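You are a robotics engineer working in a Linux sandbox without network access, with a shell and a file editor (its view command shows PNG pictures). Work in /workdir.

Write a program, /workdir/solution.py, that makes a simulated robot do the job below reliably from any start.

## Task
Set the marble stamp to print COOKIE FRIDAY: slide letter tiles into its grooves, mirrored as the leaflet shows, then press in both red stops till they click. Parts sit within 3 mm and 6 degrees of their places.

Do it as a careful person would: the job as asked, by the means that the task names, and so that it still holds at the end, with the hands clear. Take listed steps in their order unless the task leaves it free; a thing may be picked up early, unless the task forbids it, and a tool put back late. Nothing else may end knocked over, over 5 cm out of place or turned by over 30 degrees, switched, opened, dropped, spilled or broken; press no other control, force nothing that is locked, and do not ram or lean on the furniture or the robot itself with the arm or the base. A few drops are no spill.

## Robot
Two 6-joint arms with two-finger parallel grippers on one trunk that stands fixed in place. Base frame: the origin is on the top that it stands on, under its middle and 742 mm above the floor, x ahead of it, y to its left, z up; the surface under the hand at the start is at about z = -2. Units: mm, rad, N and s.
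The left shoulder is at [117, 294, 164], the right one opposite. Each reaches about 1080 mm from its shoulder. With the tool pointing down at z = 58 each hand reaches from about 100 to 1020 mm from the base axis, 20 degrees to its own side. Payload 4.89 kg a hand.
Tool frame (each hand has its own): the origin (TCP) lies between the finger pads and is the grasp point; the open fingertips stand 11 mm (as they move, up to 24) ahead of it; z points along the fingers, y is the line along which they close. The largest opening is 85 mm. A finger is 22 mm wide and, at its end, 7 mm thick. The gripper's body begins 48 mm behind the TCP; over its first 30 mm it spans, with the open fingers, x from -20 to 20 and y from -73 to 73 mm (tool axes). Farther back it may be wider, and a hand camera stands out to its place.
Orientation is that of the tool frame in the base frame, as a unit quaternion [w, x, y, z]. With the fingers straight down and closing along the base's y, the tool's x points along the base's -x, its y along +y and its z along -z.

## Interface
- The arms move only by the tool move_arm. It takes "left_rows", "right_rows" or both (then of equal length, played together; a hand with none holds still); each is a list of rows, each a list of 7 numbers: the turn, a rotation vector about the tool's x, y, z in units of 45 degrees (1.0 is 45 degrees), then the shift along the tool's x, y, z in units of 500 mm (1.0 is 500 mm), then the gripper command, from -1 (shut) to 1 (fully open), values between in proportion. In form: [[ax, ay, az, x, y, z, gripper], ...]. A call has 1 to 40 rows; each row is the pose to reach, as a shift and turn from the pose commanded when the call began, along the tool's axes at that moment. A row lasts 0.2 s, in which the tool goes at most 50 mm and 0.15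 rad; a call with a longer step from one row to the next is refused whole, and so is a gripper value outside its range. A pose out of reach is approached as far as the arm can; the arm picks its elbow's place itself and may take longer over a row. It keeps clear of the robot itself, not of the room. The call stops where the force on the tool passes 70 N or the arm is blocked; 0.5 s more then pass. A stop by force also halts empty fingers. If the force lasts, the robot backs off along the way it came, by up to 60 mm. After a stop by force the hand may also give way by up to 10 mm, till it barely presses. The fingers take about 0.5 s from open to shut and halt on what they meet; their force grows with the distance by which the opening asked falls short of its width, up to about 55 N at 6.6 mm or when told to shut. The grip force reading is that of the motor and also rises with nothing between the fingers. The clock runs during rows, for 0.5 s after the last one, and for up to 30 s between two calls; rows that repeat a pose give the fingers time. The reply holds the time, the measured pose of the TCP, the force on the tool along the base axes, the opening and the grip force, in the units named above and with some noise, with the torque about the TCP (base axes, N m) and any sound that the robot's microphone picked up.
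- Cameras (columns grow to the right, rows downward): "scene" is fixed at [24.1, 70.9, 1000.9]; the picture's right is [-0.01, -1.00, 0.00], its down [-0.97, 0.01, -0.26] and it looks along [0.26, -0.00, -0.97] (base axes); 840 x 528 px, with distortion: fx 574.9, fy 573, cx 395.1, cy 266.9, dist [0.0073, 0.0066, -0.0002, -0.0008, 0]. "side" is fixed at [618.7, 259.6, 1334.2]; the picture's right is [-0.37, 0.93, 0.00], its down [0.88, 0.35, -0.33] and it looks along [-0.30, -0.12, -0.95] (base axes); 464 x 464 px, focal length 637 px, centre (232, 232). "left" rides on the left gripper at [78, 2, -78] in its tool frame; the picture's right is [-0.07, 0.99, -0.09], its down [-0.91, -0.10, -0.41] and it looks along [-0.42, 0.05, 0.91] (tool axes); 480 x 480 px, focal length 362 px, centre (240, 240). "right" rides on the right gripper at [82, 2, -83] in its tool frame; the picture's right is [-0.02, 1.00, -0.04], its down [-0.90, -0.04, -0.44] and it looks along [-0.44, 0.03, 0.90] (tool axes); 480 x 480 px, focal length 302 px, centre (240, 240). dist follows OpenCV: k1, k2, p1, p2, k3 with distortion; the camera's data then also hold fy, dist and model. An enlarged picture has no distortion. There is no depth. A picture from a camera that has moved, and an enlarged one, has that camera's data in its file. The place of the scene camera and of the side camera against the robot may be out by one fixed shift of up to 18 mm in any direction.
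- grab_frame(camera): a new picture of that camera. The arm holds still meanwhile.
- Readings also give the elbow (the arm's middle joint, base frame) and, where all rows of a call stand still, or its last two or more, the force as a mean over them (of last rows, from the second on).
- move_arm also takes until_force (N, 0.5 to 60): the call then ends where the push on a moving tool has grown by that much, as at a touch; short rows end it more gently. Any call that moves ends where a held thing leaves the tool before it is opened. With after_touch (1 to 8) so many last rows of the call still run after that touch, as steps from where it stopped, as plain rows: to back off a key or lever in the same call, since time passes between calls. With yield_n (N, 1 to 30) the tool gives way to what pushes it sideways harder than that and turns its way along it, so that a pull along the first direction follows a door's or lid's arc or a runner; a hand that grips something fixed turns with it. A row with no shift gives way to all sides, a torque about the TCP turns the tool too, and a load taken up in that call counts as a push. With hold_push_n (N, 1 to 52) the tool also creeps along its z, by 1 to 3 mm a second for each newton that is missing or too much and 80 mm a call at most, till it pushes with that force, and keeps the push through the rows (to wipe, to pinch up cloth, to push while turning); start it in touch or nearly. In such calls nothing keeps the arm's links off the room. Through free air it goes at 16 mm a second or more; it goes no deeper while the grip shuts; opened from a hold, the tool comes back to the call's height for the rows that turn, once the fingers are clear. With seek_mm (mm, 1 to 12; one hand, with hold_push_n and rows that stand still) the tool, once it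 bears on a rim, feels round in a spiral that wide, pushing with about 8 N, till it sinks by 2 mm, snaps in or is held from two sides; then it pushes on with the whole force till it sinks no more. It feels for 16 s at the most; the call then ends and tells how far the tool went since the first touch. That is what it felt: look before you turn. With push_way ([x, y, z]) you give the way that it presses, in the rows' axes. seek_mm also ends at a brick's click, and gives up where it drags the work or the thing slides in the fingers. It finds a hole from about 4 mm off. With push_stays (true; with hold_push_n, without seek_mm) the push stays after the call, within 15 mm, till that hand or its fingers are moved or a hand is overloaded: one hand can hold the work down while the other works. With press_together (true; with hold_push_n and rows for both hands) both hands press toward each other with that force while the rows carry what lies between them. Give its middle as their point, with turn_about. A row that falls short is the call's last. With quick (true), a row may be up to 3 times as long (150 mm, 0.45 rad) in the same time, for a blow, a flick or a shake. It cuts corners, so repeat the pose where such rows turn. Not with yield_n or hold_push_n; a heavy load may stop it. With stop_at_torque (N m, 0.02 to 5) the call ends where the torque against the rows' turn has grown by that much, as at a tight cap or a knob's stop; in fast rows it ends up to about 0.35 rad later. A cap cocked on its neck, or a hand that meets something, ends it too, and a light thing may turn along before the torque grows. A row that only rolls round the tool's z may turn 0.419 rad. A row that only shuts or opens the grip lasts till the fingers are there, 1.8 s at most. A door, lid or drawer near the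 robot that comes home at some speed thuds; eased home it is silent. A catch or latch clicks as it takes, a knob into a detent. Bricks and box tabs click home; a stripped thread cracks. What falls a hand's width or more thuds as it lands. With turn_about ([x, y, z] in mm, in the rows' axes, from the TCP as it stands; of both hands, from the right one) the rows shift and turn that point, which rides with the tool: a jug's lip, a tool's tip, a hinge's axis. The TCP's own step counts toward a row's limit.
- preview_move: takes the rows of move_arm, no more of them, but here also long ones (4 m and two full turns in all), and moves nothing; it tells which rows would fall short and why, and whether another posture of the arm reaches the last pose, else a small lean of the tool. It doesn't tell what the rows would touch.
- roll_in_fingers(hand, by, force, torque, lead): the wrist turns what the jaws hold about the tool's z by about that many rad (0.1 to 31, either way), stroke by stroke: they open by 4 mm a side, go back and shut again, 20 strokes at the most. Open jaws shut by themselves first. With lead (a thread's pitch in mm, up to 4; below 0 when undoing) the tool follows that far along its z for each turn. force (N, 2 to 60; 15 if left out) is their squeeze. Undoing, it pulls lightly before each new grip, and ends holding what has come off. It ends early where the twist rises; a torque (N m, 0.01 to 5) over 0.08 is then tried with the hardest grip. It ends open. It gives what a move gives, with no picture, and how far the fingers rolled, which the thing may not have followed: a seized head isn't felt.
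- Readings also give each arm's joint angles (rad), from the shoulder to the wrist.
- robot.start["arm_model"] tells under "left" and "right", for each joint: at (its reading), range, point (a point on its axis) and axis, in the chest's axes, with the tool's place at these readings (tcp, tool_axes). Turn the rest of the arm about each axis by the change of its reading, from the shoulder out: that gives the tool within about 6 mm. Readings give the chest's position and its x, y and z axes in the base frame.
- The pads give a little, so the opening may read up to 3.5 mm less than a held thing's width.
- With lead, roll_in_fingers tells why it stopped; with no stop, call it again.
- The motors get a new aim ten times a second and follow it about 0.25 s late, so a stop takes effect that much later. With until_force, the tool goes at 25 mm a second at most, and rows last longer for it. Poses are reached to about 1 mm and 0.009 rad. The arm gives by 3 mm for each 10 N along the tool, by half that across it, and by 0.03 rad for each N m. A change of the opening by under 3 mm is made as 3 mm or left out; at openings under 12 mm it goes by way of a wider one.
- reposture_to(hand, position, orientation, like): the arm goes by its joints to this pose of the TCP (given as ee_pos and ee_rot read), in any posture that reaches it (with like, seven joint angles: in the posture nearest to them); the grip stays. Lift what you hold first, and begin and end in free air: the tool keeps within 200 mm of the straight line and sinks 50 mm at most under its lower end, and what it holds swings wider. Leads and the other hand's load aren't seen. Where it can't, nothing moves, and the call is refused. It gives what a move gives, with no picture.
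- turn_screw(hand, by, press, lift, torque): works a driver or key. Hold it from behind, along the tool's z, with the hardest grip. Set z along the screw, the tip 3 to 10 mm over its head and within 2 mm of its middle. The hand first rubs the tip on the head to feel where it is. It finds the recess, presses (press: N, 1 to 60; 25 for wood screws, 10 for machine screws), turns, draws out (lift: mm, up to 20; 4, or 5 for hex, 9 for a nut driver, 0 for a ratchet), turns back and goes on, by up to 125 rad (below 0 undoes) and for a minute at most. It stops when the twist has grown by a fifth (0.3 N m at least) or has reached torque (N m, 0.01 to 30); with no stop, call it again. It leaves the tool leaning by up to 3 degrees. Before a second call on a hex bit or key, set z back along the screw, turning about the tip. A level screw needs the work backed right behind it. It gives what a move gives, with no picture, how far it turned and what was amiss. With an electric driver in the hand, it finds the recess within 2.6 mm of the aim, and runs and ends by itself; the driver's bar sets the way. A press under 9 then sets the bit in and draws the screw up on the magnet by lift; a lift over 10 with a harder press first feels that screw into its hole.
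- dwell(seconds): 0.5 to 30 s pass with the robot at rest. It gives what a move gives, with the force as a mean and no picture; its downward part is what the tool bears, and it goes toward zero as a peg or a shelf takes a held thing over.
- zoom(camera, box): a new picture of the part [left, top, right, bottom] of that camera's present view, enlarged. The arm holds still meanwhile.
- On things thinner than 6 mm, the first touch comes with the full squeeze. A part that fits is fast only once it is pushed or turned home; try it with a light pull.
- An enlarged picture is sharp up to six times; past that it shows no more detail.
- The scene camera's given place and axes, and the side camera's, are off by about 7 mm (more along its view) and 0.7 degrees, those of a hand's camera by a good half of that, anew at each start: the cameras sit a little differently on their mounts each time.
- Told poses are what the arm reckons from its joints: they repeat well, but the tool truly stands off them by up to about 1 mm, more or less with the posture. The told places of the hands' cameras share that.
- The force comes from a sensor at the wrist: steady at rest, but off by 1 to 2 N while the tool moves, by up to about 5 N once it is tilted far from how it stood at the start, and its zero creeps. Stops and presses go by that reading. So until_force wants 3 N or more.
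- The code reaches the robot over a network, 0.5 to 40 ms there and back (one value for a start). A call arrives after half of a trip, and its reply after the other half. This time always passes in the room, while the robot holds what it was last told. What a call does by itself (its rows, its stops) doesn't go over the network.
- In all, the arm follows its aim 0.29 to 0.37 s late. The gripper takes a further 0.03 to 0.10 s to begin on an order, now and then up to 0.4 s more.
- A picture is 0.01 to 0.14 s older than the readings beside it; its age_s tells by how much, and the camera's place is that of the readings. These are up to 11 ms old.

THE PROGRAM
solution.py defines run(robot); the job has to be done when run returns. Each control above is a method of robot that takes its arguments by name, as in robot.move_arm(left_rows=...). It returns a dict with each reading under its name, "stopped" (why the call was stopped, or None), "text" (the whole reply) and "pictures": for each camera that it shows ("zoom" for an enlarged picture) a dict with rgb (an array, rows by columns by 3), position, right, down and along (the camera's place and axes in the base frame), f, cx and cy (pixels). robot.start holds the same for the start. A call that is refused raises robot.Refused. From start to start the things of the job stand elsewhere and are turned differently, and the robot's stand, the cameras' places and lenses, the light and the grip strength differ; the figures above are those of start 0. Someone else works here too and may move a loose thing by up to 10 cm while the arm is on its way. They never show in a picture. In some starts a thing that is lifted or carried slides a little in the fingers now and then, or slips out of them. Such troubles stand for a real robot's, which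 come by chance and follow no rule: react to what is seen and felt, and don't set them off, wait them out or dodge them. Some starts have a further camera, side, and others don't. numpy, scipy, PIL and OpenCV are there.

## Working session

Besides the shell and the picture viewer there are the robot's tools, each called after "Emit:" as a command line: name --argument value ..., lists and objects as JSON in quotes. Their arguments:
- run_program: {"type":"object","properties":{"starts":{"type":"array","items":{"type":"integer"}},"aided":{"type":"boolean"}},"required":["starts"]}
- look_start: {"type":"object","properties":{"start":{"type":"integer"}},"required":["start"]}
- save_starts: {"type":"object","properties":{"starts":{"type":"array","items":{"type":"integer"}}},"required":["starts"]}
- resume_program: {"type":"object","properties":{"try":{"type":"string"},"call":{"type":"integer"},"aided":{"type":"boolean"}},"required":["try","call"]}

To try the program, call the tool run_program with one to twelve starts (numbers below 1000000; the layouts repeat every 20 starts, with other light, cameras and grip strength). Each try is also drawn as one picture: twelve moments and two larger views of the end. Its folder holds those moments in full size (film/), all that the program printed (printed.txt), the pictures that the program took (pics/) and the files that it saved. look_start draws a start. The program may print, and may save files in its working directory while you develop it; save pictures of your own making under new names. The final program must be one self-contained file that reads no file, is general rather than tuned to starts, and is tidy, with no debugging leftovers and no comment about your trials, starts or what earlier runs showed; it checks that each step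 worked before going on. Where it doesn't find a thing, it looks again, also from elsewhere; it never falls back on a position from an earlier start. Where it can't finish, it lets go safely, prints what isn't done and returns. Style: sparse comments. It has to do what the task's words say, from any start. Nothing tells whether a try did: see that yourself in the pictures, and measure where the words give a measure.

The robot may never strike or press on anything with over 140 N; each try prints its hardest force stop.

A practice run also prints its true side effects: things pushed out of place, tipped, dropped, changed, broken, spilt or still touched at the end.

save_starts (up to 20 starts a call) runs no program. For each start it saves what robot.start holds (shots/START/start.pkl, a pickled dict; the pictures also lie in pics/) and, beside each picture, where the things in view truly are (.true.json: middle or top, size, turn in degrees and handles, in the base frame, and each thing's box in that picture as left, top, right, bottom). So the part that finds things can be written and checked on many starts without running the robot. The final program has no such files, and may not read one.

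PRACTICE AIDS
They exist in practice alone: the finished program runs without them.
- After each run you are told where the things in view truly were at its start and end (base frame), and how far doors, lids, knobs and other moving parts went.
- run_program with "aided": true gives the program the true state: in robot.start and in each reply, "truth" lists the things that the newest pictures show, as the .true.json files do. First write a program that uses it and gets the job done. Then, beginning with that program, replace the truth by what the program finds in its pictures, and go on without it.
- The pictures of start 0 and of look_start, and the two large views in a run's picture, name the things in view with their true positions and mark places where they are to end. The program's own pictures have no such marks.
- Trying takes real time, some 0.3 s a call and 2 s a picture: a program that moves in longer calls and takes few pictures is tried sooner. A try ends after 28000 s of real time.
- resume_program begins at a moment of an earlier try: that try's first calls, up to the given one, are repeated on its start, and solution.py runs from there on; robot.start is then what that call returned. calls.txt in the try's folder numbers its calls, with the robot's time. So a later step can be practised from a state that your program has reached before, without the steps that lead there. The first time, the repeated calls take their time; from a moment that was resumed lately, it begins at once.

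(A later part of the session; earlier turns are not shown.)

```bash
cd /workdir && wc -l src/*.py && cat src/a_vision.py
```

```text
  543 src/a_vision.py
  202 src/b_hand.py
  285 src/c_scene.py
  451 src/d_job.py
   56 src/y_log.py
   29 src/z_sab.py
 1566 total
"""Sets the marble stamp to print COOKIE FRIDAY.

Poses are 4x4 matrices in mm. A thing's pose also holds its scale, so its
measures are written at their nominal size.
"""
from dataclasses import dataclass
from itertools import product

import cv2
import numpy as np
from numpy.linalg import inv, norm
from scipy.spatial.transform import Rotation

WORDS = ('COOKIE', 'FRIDAY')

# Stamp: origin in the middle of its top, x toward the mouths of the grooves.
STAMP_X, STAMP_Y, STAMP_HEIGHT = 80.0, 45.95, 38.0
GROOVE_Y, GROOVE_END, GROOVE_DEPTH = 21.35, -72.6, 6.0
HOLE_X, HOLE_RADIUS, ENTRY_X = 41.56, 3.55, 68.0
BOARD_SIDE, BOARD_HEIGHT = 180.0, 14.2

# Tiles and stops: origin in the middle of the foot; seated, they have the stamp's axes.
PITCH, STOP_HEIGHT, PEG_LENGTH = 17.4, 19.0, 4.7
MIDDLE = np.array([0, 0, 10.0])
GLYPHS = {
    'A': [[(2, 7.8), (-2, 7.8), (-6.55, -7.15), (-4.1, -7.8), (-2.9, -3.75), (2.9, -3.75),
           (4.1, -7.8), (6.55, -7.15)], [(0, 5.2), (2.05, -1.45), (-2.05, -1.45)]],
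    'C': [[(6.35, 4.9), (3, 7.85), (-3.05, 7.85), (-6.75, 4.5), (-4.95, 2.9), (-1.95, 5.6),
           (1.95, 5.6), (3.75, 3.95), (3.75, -3.95), (1.95, -5.6), (-1.95, -5.6), (-4.95, -2.9),
           (-6.75, -4.5), (-3.05, -7.85), (3, -7.85), (6.35, -4.9)]],
    'D': [[(6.35, 7.85), (-1.75, 7.85), (-6.35, 3.8), (-6.35, -3.8), (-1.75, -7.85), (6.35, -7.85)],
          [(3.75, 5.6), (3.75, -5.6), (-0.7, -5.6), (-3.75, -2.85), (-3.75, 2.85), (-0.7, 5.6)]],
    'E': [[(6.35, 7.85), (-6.35, 7.85), (-6.35, 5.6), (3.75, 5.6), (3.75, 1.12), (-3.8, 1.12),
           (-3.8, -1.12), (3.75, -1.12), (3.75, -5.6), (-6.35, -5.6), (-6.35, -7.85), (6.35, -7.85)]],
    'F': [[(6.35, 7.85), (-6.35, 7.85), (-6.35, 5.6), (3.75, 5.6), (3.75, 1.12), (-3.8, 1.12),
           (-3.8, -1.12), (3.75, -1.12), (3.75, -7.85), (6.35, -7.85)]],
    'I': [[(3.8, 7.85), (-3.8, 7.85), (-3.8, 5.6), (-1.3, 5.6), (-1.3, -5.6), (-3.8, -5.6),
           (-3.8, -7.85), (3.8, -7.85), (3.8, -5.6), (1.3, -5.6), (1.3, 5.6), (3.8, 5.6)]],
    'K': [[(6.35, 7.85), (3.75, 7.85), (3.75, 1.7), (-4.65, 8), (-6.35, 6.3), (1.8, 0),
           (-6.35, -6.3), (-4.65, -8), (3.75, -1.7), (3.75, -7.85), (6.35, -7.85)]],
    'L': [[(6.35, 7.85), (3.75, 7.85), (3.75, -5.6), (-6.35, -5.6), (-6.35, -7.85), (6.35, -7.85)]],
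    'O': [[(6.35, 4.9), (3, 7.85), (-3, 7.85), (-6.35, 4.9), (-6.35, -4.9), (-3, -7.85),
           (3, -7.85), (6.35, -4.9)],
          [(3.75, 3.95), (3.75, -3.95), (1.95, -5.6), (-1.95, -5.6), (-3.75, -3.95),
           (-3.75, 3.95), (-1.95, 5.6), (1.95, 5.6)]],
    'R': [[(6.35, 7.85), (-3.05, 7.85), (-6.35, 4.9), (-6.35, 1.3), (-2.8, -1.65), (-6.25, -6.85),
           (-4.05, -8.05), (0.3, -1.65), (3.75, -1.65), (3.75, -7.85), (6.35, -7.85)],
          [(3.75, 5.6), (3.75, 0.6), (-1.95, 0.6), (-3.75, 2.2), (-3.75, 3.95), (-1.95, 5.6)]],
    'T': [[(6.35, 7.85), (-6.35, 7.85), (-6.35, 5.6), (-1.3, 5.6), (-1.3, -7.85), (1.3, -7.85),
           (1.3, 5.6), (6.35, 5.6)]],
    'U': [[(6.35, 7.85), (3.75, 7.85), (3.75, -3.95), (1.95, -5.6), (-1.95, -5.6), (-3.75, -3.95),
           (-3.75, 7.85), (-6.35, 7.85), (-6.35, -4.9), (-3, -7.85), (3, -7.85), (6.35, -4.9)]],
    'Y': [[(6.45, 6.65), (4.4, 7.95), (0, 2.2), (-4.4, 7.95), (-6.45, 6.65), (-1.3, -0.45),
           (-1.3, -7.85), (1.3, -7.85), (1.3, -0.45)]],
}

FINGERTIP, FINGER_WIDTH, CRUISE = 24.1, 22.0, 180.0
WRIST = (0, 0, -242)
UPPER_ARM, FOREARM, WRIST_LINK = 425.0, 392.0, 100.0
DOWN = np.diag([-1.0, 1.0, -1.0, 1.0])


class Trouble(Exception):
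    """A step did not work."""


class StalePlan(Exception):
    """A closer look has changed what the plan was made for."""


# ---------------------------------------------------------------- geometry

def shift(x=0.0, y=0.0, z=0.0):
    pose = np.eye(4)
    pose[:3, 3] = x, y, z
    return pose


def turn(x=0.0, y=0.0, z=0.0):
    pose = np.eye(4)
    pose[:3, :3] = cv2.Rodrigues(np.array([x, y, z], float))[0]
    return pose


def grow(factor):
    return np.diag([factor, factor, factor, 1.0])


def nudge(change):
    return shift(*change[:3]) @ turn(*change[3:6])


def change_of(pose):
    return np.r_[pose[:3, 3], Rotation.from_matrix(rigid(pose)[:3, :3]).as_rotvec()]


def scale_of(pose):
    return norm(pose[:3, 0])


def rigid(pose):
    return pose @ grow(1 / scale_of(pose))


def place_of(pose):
    return pose[:3, 3].copy()


def lean_of(pose, axis=(0, 0, 1)):
    """The shortest turn that takes the given axis to the pose's z."""
    z = unit(pose[:3, 2])
    return unit(np.cross(axis, z)) * np.arccos(np.clip(z @ axis, -1, 1))


def is_upright(pose):
    return norm(lean_of(pose)) < 0.15 and pose[2, 2] > 0


def heading(pose):
    return np.arctan2(pose[1, 0], pose[0, 0])


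def about(point, change):
    return shift(*point) @ change @ shift(*-point)


def at_height(pose, z):
    return shift(z=z - pose[2, 3]) @ pose


def placed(pose, place):
    return shift(*(place - place_of(pose))) @ pose


def angle_between(pose, other):
    return norm(change_of(inv(pose) @ other)[3:])


def moved(pose, points):
    return np.asarray(points, float) @ pose[:3, :3].T + pose[:3, 3]


def unit(vectors):
    return vectors / np.maximum(norm(vectors, axis=-1, keepdims=True), 1e-12)


def wrap(angle):
    return (angle + np.pi) % (2 * np.pi) - np.pi


def rectangle(x, y):
    return [(x, -y), (x, y), (-x, y), (-x, -y)]


def circle(radius, corners):
    angles = np.arange(corners) * 2 * np.pi / corners
    return radius * np.column_stack([np.cos(angles), np.sin(angles)])


def dotted(lines, spacing, sight=(0, 0, 1)):
    """Points along the lines, evenly spaced as seen along sight, each with its line's direction."""
    dots = []
    for a, b in np.array(lines, float):
        count = max(1, int(norm(np.cross(b - a, sight)) / spacing) - 1)
        dots += [np.r_[a + (b - a) * (k + 1) / (count + 1), unit(b - a)] for k in range(count)]
    return np.array(dots)


def rim_of(corners, spacing):
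    return np.vstack([corners, dotted(list(zip(corners, np.roll(corners, 1, 0))), spacing)[:, :3]])


# ---------------------------------------------------------------- pictures

class View:
    """A picture with its camera; blind marks the pixels in which something is in the way."""

    def __init__(self, rgb, pose, focal, centre, blind=None):
        self.rgb = np.asarray(rgb, np.float32)
        self.pose, self.inverse, self.eye = pose, inv(pose), place_of(pose)
        self.focal, self.centre = focal, np.array(centre, float)
        self.blind = np.zeros(self.rgb.shape[:2], np.uint8) if blind is None else blind

    def project(self, points):
        local = moved(self.inverse, points)
        return self.centre + self.focal * local[..., :2] / np.maximum(local[..., 2:], 1)

    def meet(self, pixel, z):
        ray = self.pose[:3, :3] @ np.r_[(pixel - self.centre) / self.focal, 1]
        return self.eye + ray * (z - self.eye[2]) / min(ray[2], -0.05)

    def pixels_per_mm(self, point):
        return self.focal / max(moved(self.inverse, point)[2], 20)

    def shows(self, pixels):
        pixels = np.round(pixels).astype(int)
        inside = np.clip(pixels, 4, np.array(self.blind.shape[::-1]) - 5)
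        return (inside == pixels).all(-1) & (self.blind[inside[..., 1], inside[..., 0]] == 0)

    def without(self, bodies):
        blind = self.blind.copy()
        for corners in bodies:
            cv2.fillConvexPoly(blind, cv2.convexHull(self.project(corners).astype(np.int32)), 1)
        return View(self.rgb, self.pose, self.focal, self.centre, blind)

    def crop(self, point, half, pixels_per_mm):
        gain = pixels_per_mm / self.pixels_per_mm(point)
        side = int(2 * half * pixels_per_mm)
        offset = (side - 1) / 2 - gain * self.project(point)
        warp = np.column_stack([gain * np.eye(2), offset])
        rgb = cv2.GaussianBlur(self.rgb, (0, 0), 0.35 / gain) if gain < 0.8 else self.rgb
        rgb = cv2.warpAffine(rgb, warp, (side, side), flags=cv2.INTER_CUBIC,
                             borderMode=cv2.BORDER_REPLICATE)
        blind = cv2.warpAffine(self.blind, warp, (side, side), flags=cv2.INTER_NEAREST, borderValue=1)
        return View(rgb, self.pose, gain * self.focal, gain * self.centre + offset, blind)


def paleness(rgb):
    red = rgb[..., 0]
    return np.minimum(rgb.min(2), np.maximum(2 * red - rgb.max(2), 0.4 * red))


def redness(rgb):
    rest = rgb[..., 1:].max(2)
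    return 300 * np.clip((rgb[..., 0] - rest) / (rgb[..., 0] + rest + 20), 0.15, 0.45)


def contrasts(rgb, blur, angles):
    """How fast the colour changes along each of the directions."""
    rgb = cv2.GaussianBlur(rgb, (0, 0), blur)
    across, down = cv2.Sobel(rgb, -1, 1, 0) / 8, cv2.Sobel(rgb, -1, 0, 1) / 8
    return [norm(across * float(np.cos(a)) + down * float(np.sin(a)), axis=2) for a in angles]


# ---------------------------------------------------------------- shapes

class Prism:
    def __init__(self, rings, low, high, dark=False):
        self.low, self.high, self.dark = low, high, dark
        self.corners = np.vstack(rings).astype(float)
        self.rings = np.split(np.arange(len(self.corners)), np.cumsum([len(r) for r in rings])[:-1])
        self.next = np.concatenate([np.roll(ring, -1) for ring in self.rings])
        self.normals = unit(self.corners[self.next] - self.corners)[:, ::-1] * [1, -1]
        self.points = np.array([[(*corner, z) for corner in self.corners] for z in (low, high)])

    def facing(self, eye):
        walls = ((eye[:2] - self.corners) * self.normals).sum(1) > 0
        return walls, (eye[2] < self.low, eye[2] > self.high)

    def outline(self, eye):
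        walls, caps = self.facing(eye)
        lines = [self.points[:, j] for j in self.next[walls != walls[self.next]]]
        for level, cap in zip(self.points, caps):
            lines += [level[[i, self.next[i]]] for i in np.flatnonzero(walls != cap)]
        return lines


class Shape:
    """A tile or a stop, as a stack of prisms; tumbles are the other ways in which it can lie."""

    def __init__(self, name, prisms, tone, symmetry, tumbles):
        self.name, self.prisms, self.tone = name, prisms, tone
        self.symmetry, self.tumbles = symmetry, tumbles
        self.points = np.vstack([prism.points.reshape(-1, 3) for prism in prisms])
        self.skin = np.vstack([self.points, *[rim_of(level, 2) for p in prisms[:2] for level in p.points]])

    def draw(self, view, pose, ground=0.0, dark=0.0, side=1.0, top=1.0):
        picture = np.full(view.blind.shape, ground, np.float32)
        eye, up = moved(inv(pose), view.eye), unit(pose[2, :3])
        for prism in sorted(self.prisms, key=lambda p: -max(p.low - eye[2], eye[2] - p.high)):
            pixels = np.round(16 * view.project(moved(pose, prism.points))).astype(np.int32)
            walls, caps = prism.facing(eye)
            quads = np.stack([pixels[0], pixels[0, prism.next], pixels[1, prism.next], pixels[1]], 1)
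            faces = [([quad], rise) for quad, rise in zip(quads[walls], prism.normals[walls] @ up[:2])]
            faces += [([pixels[k, ring] for ring in prism.rings], (2 * k - 1) * up[2])
                      for k in (0, 1) if caps[k]]
            for rings, rise in faces:
                shade = dark if prism.dark else side + (top - side) * max(rise, 0)
                cv2.fillPoly(picture, rings, float(shade), shift=4)
        return picture

    def edges(self, view, pose):
        eye = moved(inv(pose), view.eye)
        dots = dotted([line for prism in self.prisms for line in prism.outline(eye)], 0.8, unit(eye))
        fine = view.crop(moved(pose, MIDDLE), 24, 12)
        bright = self.draw(fine, pose)
        pixels, normals = project_edges(fine, pose, dots)
        one, other = (np.clip(np.round(pixels + way * normals).astype(int), 0, len(bright) - 1)
                      for way in (-2, 2))
        return dots[bright[one[:, 1], one[:, 0]] != bright[other[:, 1], other[:, 0]]]

    def bulk(self, pose, margin=1.2):
        return moved(pose, MIDDLE + margin * (self.points - MIDDLE))


TILES = {letter: Shape(f'tile {letter}',
                       [Prism([rectangle(8.7, 12.2)], 0.2, 2.6), Prism([rectangle(8.65, 9.25)], 2.6, 17.2),
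                        Prism(rings, 17.2, 20.8, dark=True)], paleness, 2 if letter in 'IO' else 1,
                       [turn(y=np.pi / 2), turn(x=1.77), turn(x=np.pi)])
         for letter, rings in GLYPHS.items()}
STOP = Shape('red stop', [Prism([circle(2.75, 8)], -PEG_LENGTH, 0), Prism([circle(8.4, 36)], 0, 18.4)],
             redness, 12, [turn(y=np.pi / 2), turn(y=0.69)])


class StampShape:
    def __init__(self):
        wall = [(STAMP_X, 12.7), (55.8, 12.7), (50.6, 10.2), (GROOVE_END - 0.25, 10.2)]
        wall = [(x, -y) for x, y in wall] + wall[::-1]
        x, y = STAMP_X, STAMP_Y
        outside = [[(5 - x, -y, 0), (x - 5, -y, 0)], [(x - 5, y, 0), (5 - x, y, 0)],
                   [(-x, y - 5, 0), (-x, 5 - y, 0)], [(x, -7, 0), (x, 7, 0)]]
        grooves, holes = [], []
        for y in (-GROOVE_Y, GROOVE_Y):
            rim = [(a, y + b, 0) for a, b in wall]
            hole = [(HOLE_X + a, y + b, -GROOVE_DEPTH) for a, b in circle(HOLE_RADIUS, 8)]
            grooves += zip(rim, rim[1:])
            holes += zip(hole, hole[1:] + hole[:1])
            outside.append([(x, y - 10, -GROOVE_DEPTH), (x, y + 10, -GROOVE_DEPTH)])
        self.rims = dotted(outside + grooves, 1.5)
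        self.holes = dotted(holes, 0.45)
        self.pattern = np.zeros((116, 184, 2), np.float32)
        for dot in dotted(outside + grooves + holes, 0.25):
            self.pattern[int(round(dot[1] + 58)), int(round(dot[0] + 92))] = abs(dot[4]), abs(dot[3])
        self.pattern = cv2.GaussianBlur(self.pattern, (0, 0), 1.6)

    def edges(self, view, pose):
        # A rim is crisp only where the wall under it is turned away from the camera.
        rims = self.rims
        facing = np.cross(unit(moved(inv(pose), view.eye) - rims[:, :3]), rims[:, 3:])[:, 2]
        slanted = abs(rims[:, 3] * rims[:, 4]) > 0.1
        return np.vstack([rims[(facing < 0) | (facing > 0.5) | slanted], self.holes])

    def guesses(self, view, middle, half):
        """Poses at which the picture, laid flat at the middle's height, has the stamp's edges."""
        steps = np.arange(-half, half + 1.0)
        grid = np.dstack([*np.meshgrid(steps, steps), np.zeros((len(steps),) * 2)])
        patterns = [(s, cv2.resize(self.pattern, None, fx=s, fy=s)) for s in (0.93, 0.98, 1.03, 1.08)]
        found = []
        for yaw in np.radians(np.arange(0, 180, 3)):
            plane = shift(*middle) @ turn(z=yaw)
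            pixels = view.project(moved(plane, grid)).astype(np.float32)
            flat = cv2.remap(view.rgb, pixels, None, cv2.INTER_LINEAR, borderMode=cv2.BORDER_REPLICATE)
            lines = np.dstack(contrasts(flat, 1.0, (0, np.pi / 2)))
            lines = lines / (norm(lines, axis=2, keepdims=True) + 2) * view.shows(pixels)[..., None]
            for scale, pattern in patterns:
                scores = cv2.matchTemplate(lines, pattern - pattern.mean(), cv2.TM_CCORR) / scale ** 2
                _, score, _, corner = cv2.minMaxLoc(scores)
                x, y = np.array(corner) + np.array(pattern.shape[1::-1]) / 2 - half
                found.append((score, plane @ shift(x, y) @ grow(scale)))
        poses = []
        for _, pose in sorted(found, key=lambda item: -item[0]):
            if all(norm(place_of(pose) - place_of(other)) > 15 for other in poses):
                poses.append(pose)
        return poses[:3]


STAMP = StampShape()


# ---------------------------------------------------------------- fitting

EDGE_NOISE = 0.3


def project_edges(view, pose, dots):
    pixels = view.project(moved(pose, dots[:, :3]))
    along = unit(view.project(moved(pose, dots[:, :3] + 0.1 * dots[:, 3:])) - pixels)
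    return pixels, along[:, ::-1] * [-1, 1]


def best_offset(view, pixels, normals, slack):
    maps = [np.pad(np.sqrt(m) * (view.blind == 0), slack)
            for m in contrasts(view.rgb, 2.0, np.arange(8) * np.pi / 8)]
    ways = np.round(np.arctan2(normals[:, 1], normals[:, 0]) * 8 / np.pi).astype(int) % 8
    total = np.zeros((2 * slack + 1,) * 2)
    for (u, v), way in zip(np.round(pixels).astype(int), ways):
        total += maps[way][v:v + 2 * slack + 1, u:u + 2 * slack + 1]
    return np.array(cv2.minMaxLoc(total)[3]) - slack


class Match:
    """The edges of a picture that lie nearest to those of a shape."""

    def __init__(self, view, shape, pose, reach, slack=0):
        self.view, self.gain = view, view.pixels_per_mm(place_of(pose))
        dots = shape.edges(view, pose)
        dots = dots[view.shows(project_edges(view, pose, dots)[0])]
        self.dots, self.sought = dots, len(dots)
        if not self.sought:
            return
        pixels, normals = project_edges(view, pose, dots)
        if slack:
            pixels = pixels + best_offset(view, pixels, normals, int(slack * self.gain))
        reach = max(3, int(reach * self.gain))
        steps = np.arange(-reach - 2, reach + 3)
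        across = pixels[:, None] + steps[:, None] * normals[:, None]
        along = (normals[:, ::-1] * [-1, 1])[:, None]
        smooth = cv2.GaussianBlur(view.rgb, (0, 0), 0.8)
        colours = sum(cv2.remap(smooth, (across + k * along).astype(np.float32), None, cv2.INTER_LINEAR,
                                borderMode=cv2.BORDER_REPLICATE) for k in range(-2, 3)) / 5
        slopes = norm(colours[:, 2:] - colours[:, :-2], axis=2)
        before, here, after, steps = slopes[:, :-2], slopes[:, 1:-1], slopes[:, 2:], steps[2:-2]
        peaks = here * (here >= before) * (here >= after)
        best = np.arange(len(dots)), (peaks * np.exp(-0.5 * (steps / reach) ** 2)).argmax(1)
        fraction = 0.5 * (before - after)[best] / np.minimum((before - 2 * here + after)[best], -1e-6)
        clear = peaks[best] > 3
        self.dots, self.normals = dots[clear], normals[clear]
        self.found = (pixels + (steps[best[1]] + fraction)[:, None] * normals)[clear]

    def errors(self, pose):
        misses = self.view.project(moved(pose, self.dots[:, :3])) - self.found
        return (misses * self.normals).sum(1) / self.gain

    def support(self, pose):
        return (abs(self.errors(pose)) < max(0.3, 0.8 / self.gain)).sum() / self.sought


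def solve(errors, values, spread, softness):
    """One robust least-squares step; spread tells how far from zero each value may lie."""
    basis = np.diag(np.array(spread, float))[np.flatnonzero(spread)]
    misses = errors(values)
    slopes = np.column_stack([(errors(values + 1e-3 * b) - misses) / 1e-3 for b in basis])
    prior = basis @ values / (basis ** 2).sum(1)
    step = np.zeros(len(basis))
    for _ in range(8):
        weighted = slopes.T / (1 + ((misses + slopes @ step) / softness) ** 2) / EDGE_NOISE ** 2
        step = -np.linalg.solve(weighted @ slopes + np.eye(len(basis)), weighted @ misses + prior)
    return values + step @ basis


def varied(pose, values):
    return pose @ nudge(values) @ grow(1 + values[6])


def fit(view, shape, pose, spread, reaches=(1.5, 1.0, 0.6), slack=0):
    """Lays the shape's edges on those of the picture; gives the pose and the share that agrees."""
    values = np.zeros(7)
    for reach in reaches:
        match = Match(view, shape, varied(pose, values), reach, slack)
        if len(match.dots) < 12:
            return pose, 0.0
        values = solve(lambda v: match.errors(varied(pose, v)), values, spread, reach / 4)
        slack = 0
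    return varied(pose, values), match.support(varied(pose, values))


def spot(view, options, slack, pixels_per_mm=2.0):
    """Of the (shape, pose) options at one place, the likeliest: its score, shape and shifted pose."""
    shape, pose = options[0]
    middle = moved(pose, MIDDLE)
    tone = shape.tone(view.crop(middle, 17 + slack, pixels_per_mm).rgb)
    frame = view.crop(middle, 17, 3 * pixels_per_mm)
    core = shape.tone(view.crop(middle, 12, pixels_per_mm).rgb)
    dark, top = np.percentile(core, (4, 96))
    ground = np.median([tone[0], tone[-1], tone[:, 0], tone[:, -1]])
    side = top if shape is STOP else 0.65 * top
    best = None
    for shape, pose in options:
        drawn = cv2.resize(shape.draw(frame, pose, ground, dark, side, top), None, fx=1 / 3, fy=1 / 3,
                           interpolation=cv2.INTER_AREA)
        scores = cv2.matchTemplate(tone, cv2.GaussianBlur(drawn, (0, 0), 0.6), cv2.TM_CCOEFF_NORMED)
        _, score, _, corner = cv2.minMaxLoc(scores)
        if best is None or score > best[0]:
            best = score, shape, pose, np.array(corner) - (len(scores) - 1) / 2
    score, shape, pose, offset = best
    there = frame.meet(frame.project(middle) + 3 * offset, middle[2])
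    return score * (top > ground + 10), shape, shift(*(there - middle)) @ pose


def read_letter(view, pose):
    """The letter on an upright tile, the pose that goes with it and how well it matches."""
    view = view.crop(moved(pose, (0, 0, 18)), 16, 8)
    face = np.zeros(view.blind.shape, np.uint8)
    corners = view.project(moved(pose, [(x, y, 17.2) for x, y in rectangle(8.3, 8.3)]))
    face = cv2.fillConvexPoly(face, np.round(corners).astype(np.int32), 1) > 0
    seen = np.sqrt(np.maximum(view.rgb.mean(2)[face], 0))
    best = None
    for shape, quarter in product(TILES.values(), range(4)):
        turned = pose @ turn(z=quarter * np.pi / 2)
        drawn = cv2.GaussianBlur(shape.draw(view, turned, ground=1.0), (0, 0), 2.0)[face]
        score = unit(drawn - drawn.mean()) @ unit(seen - seen.mean())
        if quarter < 4 // shape.symmetry and (best is None or score > best[0]):
            best = score, shape, turned
    return best


def examine(view, shape, pose, slack, height_spread=0.0):
    """Settles the rough pose of a resting part; gives a score, what it is and its pose."""
    middle = moved(pose, MIDDLE)
    twists = np.radians([0] if slack < 2 or shape is STOP and is_upright(pose) else [0, -5, 5, -10, 10])
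    score, _, pose = spot(view, [(shape, about(middle, turn(z=a)) @ pose) for a in twists], slack)
    close = view.crop(moved(pose, MIDDLE), 22, np.clip(view.pixels_per_mm(middle), 4, 10))
    up = abs(unit(pose[2, :3]))
    spread = np.r_[np.where(up > 0.7, height_spread, 2), 0.1 * up, 0]
    pose, support = fit(close, shape, pose, spread, (1.2, 1.0, 0.6), 1.5)
    if shape is not STOP and is_upright(pose):
        reading = read_letter(view, pose)
        # Shadows dim a reading; that does not overrule edges which agree closely.
        score, shape, pose = reading if reading[0] > 0.7 or support < 0.88 else (0.7, shape, pose)
    return score * min(1.0, 0.5 + support), shape, pose


def ranged(view, shape, pose):
    """The pose at the distance that the part's size in a close picture tells, if it does."""
    sight, view = unit(view.eye - place_of(pose)), view.crop(moved(pose, MIDDLE), 24, 8)
    fits = [fit(view, shape, shift(*(nearer * sight)) @ pose, (8, 8, 8, 0, 0, 0, 0), (1.2, 1, 0.6), 1.5)
            for nearer in (0, -9, 9)]
    best, support = max(fits, key=lambda item: item[1])
    return best if support > 0.7 else pose


def blobs(view, tone, middle, half):
    """Places of small things that stand out in the given tone, the clearest first."""
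    view = view.crop(middle, half + 20, 1.0)
    lumps = cv2.morphologyEx(tone(view.rgb), cv2.MORPH_TOPHAT,
                             cv2.getStructuringElement(cv2.MORPH_ELLIPSE, (33, 33)))
    lumps = cv2.GaussianBlur(lumps * (view.blind == 0), (0, 0), 7)
    rows, columns = np.nonzero((lumps == cv2.dilate(lumps, np.ones((15, 15)))) & (lumps > 12))
    order = np.argsort(-lumps[rows, columns])
    places = [view.meet(np.array([columns[i], rows[i]]), middle[2]) for i in order]
    return [place for place in places if norm(place - middle) < half][:20]


def brown_square(view, middle, side):
    """The corners of the board that lies near the middle of a picture from above, if any."""
    rgb = cv2.GaussianBlur(view.rgb, (0, 0), 2)
    best, least = None, 70
    for ratio in (1.0, 1.06, 1.12, 1.2, 1.3):
        brown = ((rgb[..., 0] > ratio * rgb[..., 1:].max(2) + 3) & (view.blind == 0)).astype(np.uint8)
        brown = cv2.morphologyEx(brown, cv2.MORPH_CLOSE, np.ones((15, 15)))
        for outline in cv2.findContours(brown, cv2.RETR_EXTERNAL, cv2.CHAIN_APPROX_SIMPLE)[0]:
            corners = np.array([view.meet(pixel, middle[2]) for pixel in cv2.boxPoints(cv2.minAreaRect(outline))])
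            misfit = abs(norm(corners[:2] - corners[1:3], axis=1) - side).sum()
            if misfit < least and norm(corners.mean(0) - middle) < 200:
                best, least = corners, misfit
    return best


def crossing(rays):
    """The point nearest to the rays, each given by two of its points."""
    planes = [np.eye(3) - np.outer(unit(b - a), unit(b - a)) for a, b in rays]
    return np.linalg.solve(sum(planes), sum(plane @ a for plane, (a, _) in zip(planes, rays)))
```

```bash
cd /workdir && cat src/b_hand.py src/c_scene.py
```

```text
# ---------------------------------------------------------------- hands

def camera_pose(picture):
    pose = shift(*picture['position'])
    pose[:3, :3] = np.column_stack([picture['right'], picture['down'], picture['along']])
    return pose


def finger_bodies(width):
    """Convex covers of the gripper, in the tool frame."""
    inner = width / 2 - 0.5
    slices = [[(12, inner, inner + 9, FINGERTIP + 0.5), (12, inner, inner + 17, 17),
               (12, inner, inner + 17, -16)],
              [(15, inner, inner + 27, -2), (21, inner - 4, 76, -48)],
              [(22, 0, 76, -46), (40, 0, 76, -75)]]
    return [[(a * x, side * y, z) for x, near, far, z in body for a in (-1, 1) for y in (near, far)]
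            for body in slices for side in (-1, 1)]


class Hand:
    # The line of sight used for looking at things: clear of the fingers, in the tool frame.
    SIGHT = unit(np.array([-0.23, 0.0, 1.0]))
    PLUMB = 0.23
    # Swing, reach and height of the tool, from parked to folded; they keep the elbow over the arm's foot.
    STATIONS = [(0, 385, 470), (0, 80, 550), (0.3, 80, 700), (0.7, 150, 715), (1.1, 190, 715)]

    def __init__(self, robot, name, readings):
        self.robot, self.name, self.readings = robot, name, readings
        self.side = 1 if name == 'left' else -1
        self.aim, self.samples, self.clicked = self.pose, 3, False
        self.opening, self.still, self.folds = min(self.width, 85.0), True, 0
        self.mount = inv(self.pose) @ camera_pose(readings['pictures'][name])
        self.camera_error, self.elbow_room = np.zeros(6), np.inf
        arm = readings['arm_model'][name]
        self.base = np.add(readings['chest position'], arm['point'][0])[:2]
        outward = np.subtract(arm['point'][-1], arm['point'][0])
        self.crank = moved(turn(z=-arm['at'][0] * arm['axis'][0][2]), outward)[1]

    @property
    def pose(self):
        pose = shift(*self.readings[f'{self.name}_ee_pos'])
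        pose[:3, :3] = Rotation.from_quat(np.roll(self.readings[f'{self.name}_ee_rot'], -1)).as_matrix()
        return pose

    @property
    def width(self):
        return self.readings[f'{self.name}_width']

    @property
    def holding(self):
        return self.opening < 10 and self.width > 12

    def span(self, point):
        return norm(point[:2] - self.base)

    def bearing(self, point):
        return np.arctan2(*(point[:2] - self.base)[::-1])

    def azimuth(self, pose):
        wrist = moved(pose, WRIST)
        return self.bearing(wrist) - np.arcsin(np.clip(self.crank / self.span(wrist), -1, 1))

    def keeps_elbow_in(self, *poses):
        """Whether the elbow stays off the robot's side, where a wall may stand unseen."""
        for pose in poses:
            wrist = moved(pose, WRIST)
            ahead = np.sqrt(max(self.span(wrist) ** 2 - self.crank ** 2, 0)) - WRIST_LINK
            above = wrist[2] - self.readings['chest position'][2]
            stretch = np.hypot(ahead, above)
            bend = np.arccos(min(1, (UPPER_ARM ** 2 + stretch ** 2 - FOREARM ** 2) / (2 * UPPER_ARM * stretch)))
            elbow = UPPER_ARM * np.sin(np.arctan2(ahead, above) - bend)
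            if elbow * np.sin(self.azimuth(pose)) * self.side > self.elbow_room:
                return False
        return True

    def coordinates(self, pose):
        """Place, lean and heading; the heading is counted so that the wrist does not wind up."""
        lean, azimuth = lean_of(pose, (0, 0, -1)), self.azimuth(pose)
        yaw = heading(turn(*-lean) @ pose @ DOWN)
        return np.r_[place_of(pose), lean[:2], azimuth + wrap(yaw - azimuth)]

    def path(self, goals, step, turn_step):
        poses, start = [], self.coordinates(self.aim)
        for goal in goals:
            way = self.coordinates(goal) - start
            count = int(max(norm(way[:3]) / step, (norm(way[3:5]) + abs(way[5])) / turn_step)) + 1
            for at in start + np.arange(1, count + 1)[:, None] / count * way:
                poses.append(shift(*at[:3]) @ turn(*at[3:5]) @ turn(z=at[5]) @ DOWN)
            start = start + way
        return poses

    def rows(self, poses):
        rows, last = [], np.zeros(3)
        for pose in poses:
            offset, angle = np.split(change_of(inv(self.aim) @ pose), 2)
            last = min((angle + k * 2 * np.pi * unit(angle) for k in (0, -1)), key=lambda a: norm(a - last))
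            rows.append(np.r_[last * 4 / np.pi, offset / 500, self.opening / 42.5 - 1].tolist())
        return {f'{self.name}_rows': rows}

    def reaches(self, *goals):
        try:
            reply = self.robot.preview_move(**self.rows(self.path(goals, 200, 0.7)))
        except self.robot.Refused:
            return False
        return f'{self.name} hand would fall short' not in reply

    def move(self, *goals, width=None, step=45.0, rest=0, **options):
        """Goes through the goals, perhaps against something; gives the last reply."""
        if width is not None:
            self.opening = float(np.clip(width, 0, 85))
        poses = self.path(goals or [self.aim], step, 0.145)
        poses += poses[-1:] * rest
        self.still = rest >= 2
        while poses:
            turns = [norm(change_of(inv(self.aim) @ pose)[3:]) for pose in poses[:40]]
            count = next((k for k, angle in enumerate(turns) if angle > 2.9), len(turns))
            reply = self.robot.move_arm(**self.rows(poses[:count]), **options)
            self.readings.update(reply)
            self.clicked |= any(word in str(reply.get('heard')) for word in ('snap', 'click'))
            self.aim, poses = poses[count - 1], poses[count:]
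            if reply['stopped']:
                self.aim, self.samples = self.pose, 1
                break
        return reply

    def go(self, *goals, **options):
        """Goes through free air."""
        reply = self.move(*goals, **options)
        miss = change_of(inv(self.aim) @ self.pose)
        if reply['stopped'] or norm(miss[:3]) > 8 or norm(miss[3:]) > 0.06:
            self.aim, self.samples = self.pose, 1
            raise Trouble(f'the {self.name} hand did not get there ({reply["stopped"]})')
        # After a stop, the commanded pose is only known as the mean of the readings since.
        self.samples = min(self.samples + 1, 2 if abs(miss[:3]).max() > 1.3 else 6)
        self.aim = self.aim @ nudge(miss / self.samples)

    def feel(self, *goals, **options):
        """Goes through the goals and gives the force on the tool at rest."""
        reply = self.move(*goals, rest=3, **options)
        if reply['stopped']:
            raise Trouble(f'the {self.name} hand was stopped ({reply["stopped"]})')
        return np.array(reply[f'{self.name}_contact_force'])

    def close(self):
        self.move(width=8, rest=1)
        if not self.holding:
            raise Trouble(f'the {self.name} hand closed on nothing')

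    def release(self):
        self.move(width=self.width + 7, rest=1)

    def raised(self, z):
        """The pose with the fingers straight down, over the present one and at least this high."""
        return shift(*self.aim[:2, 3], max(self.aim[2, 3], z)) @ turn(z=self.coordinates(self.aim)[5]) @ DOWN

    def station(self, index):
        swing, reach, z = self.STATIONS[index]
        return shift(*self.base) @ turn(z=-swing * self.side) @ shift(reach, self.crank, z) @ DOWN

    def park(self):
        while self.folds:
            self.go(self.station(self.folds - 1))
            self.folds -= 1
        if norm(place_of(self.station(0)) - place_of(self.aim)) > 5:
            way = [self.raised(340), self.station(0)]
            if self.side * self.aim[1, 3] < 0 and not self.reaches(*way):
                low = self.raised(CRUISE)
                midway = placed(low, (280, 0, low[2, 3]))
                way = [low, midway, at_height(midway, 340), self.station(0)]
            self.go(*way)

    def fold(self):
        """Turns the shoulder away, so that the other hand can work right by this arm's foot."""
        if not self.folds:
            self.park()
        while self.folds < len(self.STATIONS) - 1:
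            self.folds += 1
            self.go(self.station(self.folds))

    def facing(self, point, yaw, pitch, distance):
        """The tool pose from which the camera sees the point."""
        offset = place_of(self.mount) + distance * self.SIGHT
        return shift(*point) @ turn(z=yaw) @ DOWN @ turn(y=pitch) @ shift(*-offset)

    def look(self, point, half):
        """An enlarged picture of what lies within half of the point."""
        if not self.still:
            self.readings.update(self.robot.dwell(seconds=0.5))
            self.still = True
        lens = self.robot.start['pictures'][self.name]
        wide = View(lens['rgb'], self.pose @ self.mount @ nudge(self.camera_error), lens['f'],
                    (lens['cx'], lens['cy']))
        size = np.array(wide.blind.shape[::-1])
        radius = int(np.clip(half * wide.pixels_per_mm(point), size.min() / 12, size.min() / 2))
        u, v = np.clip(wide.project(point), radius, size - radius).astype(int).tolist()
        reply = self.robot.zoom(camera=self.name, box=[u - radius, v - radius, u + radius, v + radius])
        picture = reply['pictures']['zoom']
        view = View(picture['rgb'], camera_pose(picture) @ nudge(self.camera_error), picture['f'],
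                    (picture['cx'] - 0.5, picture['cy'] - 0.5))
        return view.without([moved(self.pose, body) for body in finger_bodies(self.width)])



# ---------------------------------------------------------------- the scene

@dataclass(eq=False)
class Part:
    shape: Shape
    pose: np.ndarray
    askew: bool = False

    @property
    def middle(self):
        return moved(self.pose, MIDDLE)


def lying_at(shape, tumble, place, scale):
    yaws = np.arange(0, 360 / shape.symmetry if is_upright(tumble) else 360, 15)
    return [(shape, shift(*place) @ turn(z=yaw) @ tumble @ grow(scale) @ shift(*-MIDDLE))
            for yaw in np.radians(yaws)]


def identify(views, options):
    """The likeliest of the options, placed by all the views, and its score."""
    score, shape, pose = spot(views[0], options, 7, 1.5)
    if score < 0.55:
        return 0.0, None
    scores, shapes, poses = zip(*[examine(view, shape, pose, 12) for view in views])
    best = np.argmax(scores)
    middles = [moved(pose, MIDDLE) for pose in poses]
    middle = crossing([(view.eye, middle) for view, middle in zip(views, middles)])
    return np.mean(scores), Part(shapes[best], shift(*(middle - middles[best])) @ poses[best])


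def underside(shape, pose):
    return moved(pose, shape.points)[:, 2].min()


class Scene:
    """What is known of the stamp and the loose parts, and the ways of finding it out."""

    def __init__(self, hands):
        self.hands = hands
        self.stamp, self.measured = None, False
        self.boards, self.loose, self.seated = [], [], []

    @property
    def scale(self):
        return scale_of(self.stamp)

    @property
    def table(self):
        return moved(self.stamp, (0, 0, -STAMP_HEIGHT))[2]

    @property
    def board_top(self):
        return self.table + BOARD_HEIGHT * self.scale

    def over_stamp(self, point):
        return (abs(moved(inv(self.stamp), point)[:2]) < (STAMP_X + 5, STAMP_Y + 5)).all()

    def covers(self, stamp):
        return [slot.shape.bulk(stamp @ slot.pose) for slot in self.seated]

    def obstacles(self, part):
        """Points on the things that the gripper has to miss while it handles the part."""
        top = list(product(np.linspace(-STAMP_X, STAMP_X, 27), np.linspace(-STAMP_Y, STAMP_Y, 16), [0]))
        trunk = [(x, y, z) for x, y in circle(75, 40) for z in (20, 60, 100)]
        return np.vstack([moved(self.stamp, top), trunk, *[rim_of(board, 6) for board in self.boards],
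                          *[moved(other.pose, other.shape.skin) for other in self.loose if other is not part],
                          *[moved(self.stamp @ slot.pose, slot.shape.skin) for slot in self.seated]])

    def make_way(self, hand, fold=False):
        other = next(other for other in self.hands if other is not hand)
        if not other.folds:
            other.park()
        if hand.folds or fold and not other.folds and other.span(place_of(hand.aim)) < 520:
            hand.park()
        if fold:
            other.fold()

    def from_above(self, point, half, distance, sidesteps=(0,), far_hand_first=False):
        """Pictures straight down on the point, and the hand that took them."""
        for hand in sorted(self.hands, key=lambda h: h.span(point), reverse=far_hand_first):
            for yaw in (hand.bearing(point), 0, 0.6 * hand.side):
                over = hand.facing(point, yaw, Hand.PLUMB, distance)
                goals = [over @ shift(y=sidestep) for sidestep in sidesteps]
                if not hand.keeps_elbow_in(*goals):
                    continue
                self.make_way(hand)
                clear = hand.raised(min(over[2, 3], 320))
                if hand.reaches(clear, *goals):
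                    hand.go(clear, goals[0], width=85, rest=2)
                    views = [hand.look(point, half)]
                    for goal in goals[1:]:
                        hand.go(goal, rest=2)
                        views.append(hand.look(point, half))
                    return views, hand
        return [], None

    def find_stamp(self):
        places = [(x, y, STAMP_HEIGHT - 4) for x, y in ((310, 20), (310, 190), (310, -150), (460, 20))]
        if self.measured:
            places = [place_of(self.stamp)] + [(x, y, self.stamp[2, 3]) for x, y, _ in places]
        spread = (9, 9, 0, 0, 0, 0.1, 0 if self.measured else 0.05)
        for middle in np.array(places):
            views, hand = self.from_above(middle, 250, 520)
            if views and self.measured and self.track_stamp(hand.look(place_of(self.stamp), 110)):
                return
            for guess in STAMP.guesses(views[0], middle, 250) if views else ():
                view = hand.look(place_of(guess), 110)
                sizes = [self.scale / scale_of(guess)] if self.measured else [0.97, 1.03]
                starts = [guess @ turn(z=flip) @ grow(size) for flip in (0, np.pi) for size in sizes]
                fits = [fit(view.without(self.covers(start)), STAMP, start, spread, (3, 2, 1.5, 1), 10)
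                        for start in starts]
                pose, support = max(fits, key=lambda item: item[1])
                if support > 0.55:
                    self.stamp = pose
                    return
        raise Trouble('the stamp was not found')

    def track_stamp(self, view, *parts):
        view = view.without(self.covers(self.stamp) + [part.shape.bulk(part.pose) for part in parts])
        pose, support = fit(view, STAMP, self.stamp, (3, 3, 0, 0, 0, 0.02, 0), (1.5, 1, 0.7), 8)
        if support > 0.5:
            self.stamp = pose
        return support > 0.5

    def calibrate(self):
        """Looks at the stamp from two sides and touches it, for its size and the cameras' errors."""
        self.measured = False
        self.find_stamp()
        sightings = []
        for hand in sorted(self.hands, key=lambda h: norm(h.aim[:2, 3] - self.stamp[:2, 3])):
            self.make_way(hand)
            azimuth = hand.azimuth(rigid(self.stamp) @ DOWN)
            one, other = np.clip(np.array([-1, 1]) * hand.side * np.pi / 2, azimuth - 2.8, azimuth + 2.8)
            for yaw, distance, sidestep in ((one, 340, 80), (one, 340, -80), (one, 190, 0),
                                            (other, 340, 0), (other, 190, 0)):
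                goal = hand.facing(place_of(self.stamp), yaw, 0, distance) @ shift(y=sidestep)
                if not hand.reaches(goal):
                    continue
                hand.go(goal, width=85, rest=2)
                view = hand.look(place_of(self.stamp), 105)
                pose, _ = fit(view, STAMP, self.stamp, (9, 9, 0, 0, 0, 0.1, 0.05), (3, 2, 1.5), 18)
                pose, support = fit(view, STAMP, pose, (3, 3, 3, 0.02, 0.02, 0.02, 0), (1.2, 0.8))
                if support < 0.5:
                    continue
                told = view.pose @ inv(nudge(hand.camera_error))
                sightings.append((self.hands.index(hand), told, Match(view, STAMP, pose, 0.8)))
                self.reconcile(sightings)
                if distance < 200 and not self.measured:
                    self.touch_stamp(hand)
                    self.reconcile(sightings)
            if sum(self.hands[k] is hand for k, _, _ in sightings) < 4:
                raise Trouble('the stamp was not seen well enough')
            hand.elbow_room = max(75, hand.side * self.stamp[1, 3] + 25)

    def touch_stamp(self, hand):
        over = placed(hand.aim, moved(self.stamp, (20, 0, 0)) + (0, 0, FINGERTIP + 22))
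        hand.go(over, width=0, rest=2)
        if not hand.move(shift(z=-40) @ over, step=2, until_force=4)['stopped']:
            raise Trouble('the stamp was not felt')
        hand.feel(shift(z=-1) @ hand.aim)
        self.stamp, self.measured = at_height(self.stamp, hand.pose[2, 3] - FINGERTIP), True
        hand.go(shift(z=60) @ over)

    def reconcile(self, sightings):
        start = self.stamp

        def errors(values):
            cameras, wobbles = values[7:19].reshape(2, 6), values[19:].reshape(-1, 6)
            return [match.errors(match.view.pose @ inv(told @ nudge(cameras[k] + wobble)) @ varied(start, values))
                    for (k, told, match), wobble in zip(sightings, wobbles)]

        spread = np.r_[20, 20, 0 if self.measured else 6, 0, 0, 0.2, 0.1,
                       np.tile(np.repeat([4, 0.007], 3), 2),
                       np.tile(np.repeat([0.3, 0.001], 3), len(sightings))]
        values = np.zeros(len(spread))
        values[7:19] = np.concatenate([hand.camera_error for hand in self.hands])
        for softness in (10, 1, 0.3, 0.2):
            values = solve(lambda v: np.concatenate(errors(v)), values, spread, softness)
        values[19:] = 0
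        D('recon', S(varied(start, values)), (values[7:19].reshape(2, 6) * [1, 1, 1, 1e3, 1e3, 1e3]).round(1).tolist(), 'worst %.2f' % max(np.percentile(abs(misses), 90) for misses in errors(values)))
        if max(np.percentile(abs(misses), 90) for misses in errors(values)) > 2.5:
            raise Trouble('the views of the stamp disagree')
        self.stamp = varied(start, values)
        for hand, error in zip(self.hands, values[7:19].reshape(2, 6)):
            hand.camera_error = error

    def find_boards(self):
        self.boards = []
        for side in (-1, 1):
            middle = np.array([self.stamp[0, 3] - 40, self.stamp[1, 3] + 250 * side, self.board_top])
            for view in self.from_above(middle, 270, 520)[0]:
                board = brown_square(view, middle, BOARD_SIDE * self.scale)
                D('board', board is None or board.mean(0).round())
                if board is not None:
                    self.boards.append(board)
                    self.survey(board.mean(0), 120)

    def survey(self, place, half, missing=None):
        """Notes the parts near the place; gives what may be the missing one lying askew, with scores."""
        middle = np.array([*place[:2], self.board_top + MIDDLE[2]])
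        views, _ = self.from_above(middle, half + 15, 420, (-55, 55))
        return self.note(views, middle, half, missing) if views else []

    def note(self, views, middle, half, missing):
        self.loose = [part for part in self.loose if norm((part.middle - middle)[:2]) > half - 15]
        doubts = []
        for shapes in (list(TILES.values()), [STOP]):
            for place in blobs(views[0].without(self.covers(self.stamp)), shapes[0].tone, middle, half):
                kinds = [sum((lying_at(shape, turn(), place, self.scale) for shape in shapes), [])]
                if missing in shapes:
                    kinds += [lying_at(missing, tumble, place, self.scale) for tumble in missing.tumbles]
                score, part = max((identify(views, options) for options in kinds), key=lambda item: item[0])
                D('note', place.round(), '%.2f' % score, *((part.shape.name, part.middle.round(1), np.degrees(np.arccos(np.clip(unit(part.pose[2, :3])[2], -1, 1))).round(), self.may_lie_at(part.middle)) if part else ()))
                if score < 0.4 or not self.may_lie_at(part.middle):
                    continue
                if score > 0.65:
                    self.loose = [p for p in self.loose if norm(p.middle - part.middle) > 12] + [self.levelled(part)]
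                elif missing in shapes:
                    doubts.append((score, Part(missing, part.pose, askew=True)))
        return doubts

    def may_lie_at(self, point):
        ceiling = self.stamp[2, 3] + 32 if self.over_stamp(point) else self.board_top + 25
        return (self.table + 3 < point[2] < ceiling
                and all(norm(moved(self.stamp, slot.middle) - point) > 12 for slot in self.seated))

    def levelled(self, part):
        """Sets the part down on the surface that it most nearly rests on."""
        levels = [self.table, self.board_top]
        if self.over_stamp(part.middle):
            levels += [self.stamp[2, 3], self.stamp[2, 3] - GROOVE_DEPTH * self.scale]
        foot = part.pose[2, 3] if is_upright(part.pose) else underside(part.shape, part.pose)
        drop = min((level - foot for level in levels), key=abs)
        return Part(part.shape, shift(z=drop if abs(drop) < 8 else 0) @ part.pose)

    def confirm(self, hand, part):
        """Looks closely at a part under the hand and corrects its pose."""
        view = hand.look(part.middle, 30)
        score, shape, pose = examine(view, part.shape, part.pose, 11, 0.7)
        nearer = ranged(view, shape, pose)
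        if abs(nearer[2, 3] - part.pose[2, 3]) > 2:
            score, shape, pose = examine(view, shape, nearer, 3, 0.7)
        if score < 0.55 or shape is not part.shape:
            raise Trouble(f'the {part.shape.name} is not where it was')
        twins = [pose @ turn(z=2 * np.pi * k / shape.symmetry) for k in range(shape.symmetry)]
        pose = min(twins, key=lambda twin: angle_between(twin, part.pose))
        if angle_between(pose, part.pose) > 0.4:
            raise Trouble(f'the {part.shape.name} is turned another way')
        if shape is STOP and is_upright(pose) and pose[2, 3] < self.table + PEG_LENGTH / 2:
            # With no room under it for its peg, the stop stands on its head.
            pose = pose @ shift(z=STOP_HEIGHT) @ turn(y=np.pi)
        rise, part.pose = pose[2, 3] - part.pose[2, 3], pose
        if abs(rise) > 2.5:
            D('stale', rise.round(1))
            raise StalePlan

    def search(self, shape, places):
        """Surveys the places, the boards and then the whole top, till one more such part is known."""
        known = [part.middle for part in self.loose if part.shape is shape]
        all_over = [place_of(self.stamp) + (x, y, 0) for y in (0, -190, 190, -380, 380) for x in (-140, 30)]
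        for stage in ([*places, *[board.mean(0) for board in self.boards]], all_over):
            doubts = []
            for k, place in enumerate(stage):
                if any(norm((place - earlier)[:2]) < 30 for earlier in stage[:k]):
                    continue
                doubts += self.survey(place, 130, shape)
                for part in self.loose:
                    if part.shape is shape and all(norm(part.middle - other) > 12 for other in known):
                        return part
            for _, part in sorted(doubts, key=lambda item: -item[0]):
                if all(norm(part.middle - other.middle) > 12 for other in self.loose):
                    self.loose.append(part)
                    return part
        raise Trouble(f'no {shape.name} was found')

    def find(self, shape):
        known = [part for part in self.loose if part.shape is shape] or [self.search(shape, [])]
        return min(known, key=lambda part: norm(part.middle - place_of(self.stamp)))

    def find_again(self, part, *places):
        self.loose = [other for other in self.loose if other is not part]
        return self.search(part.shape, places)
```

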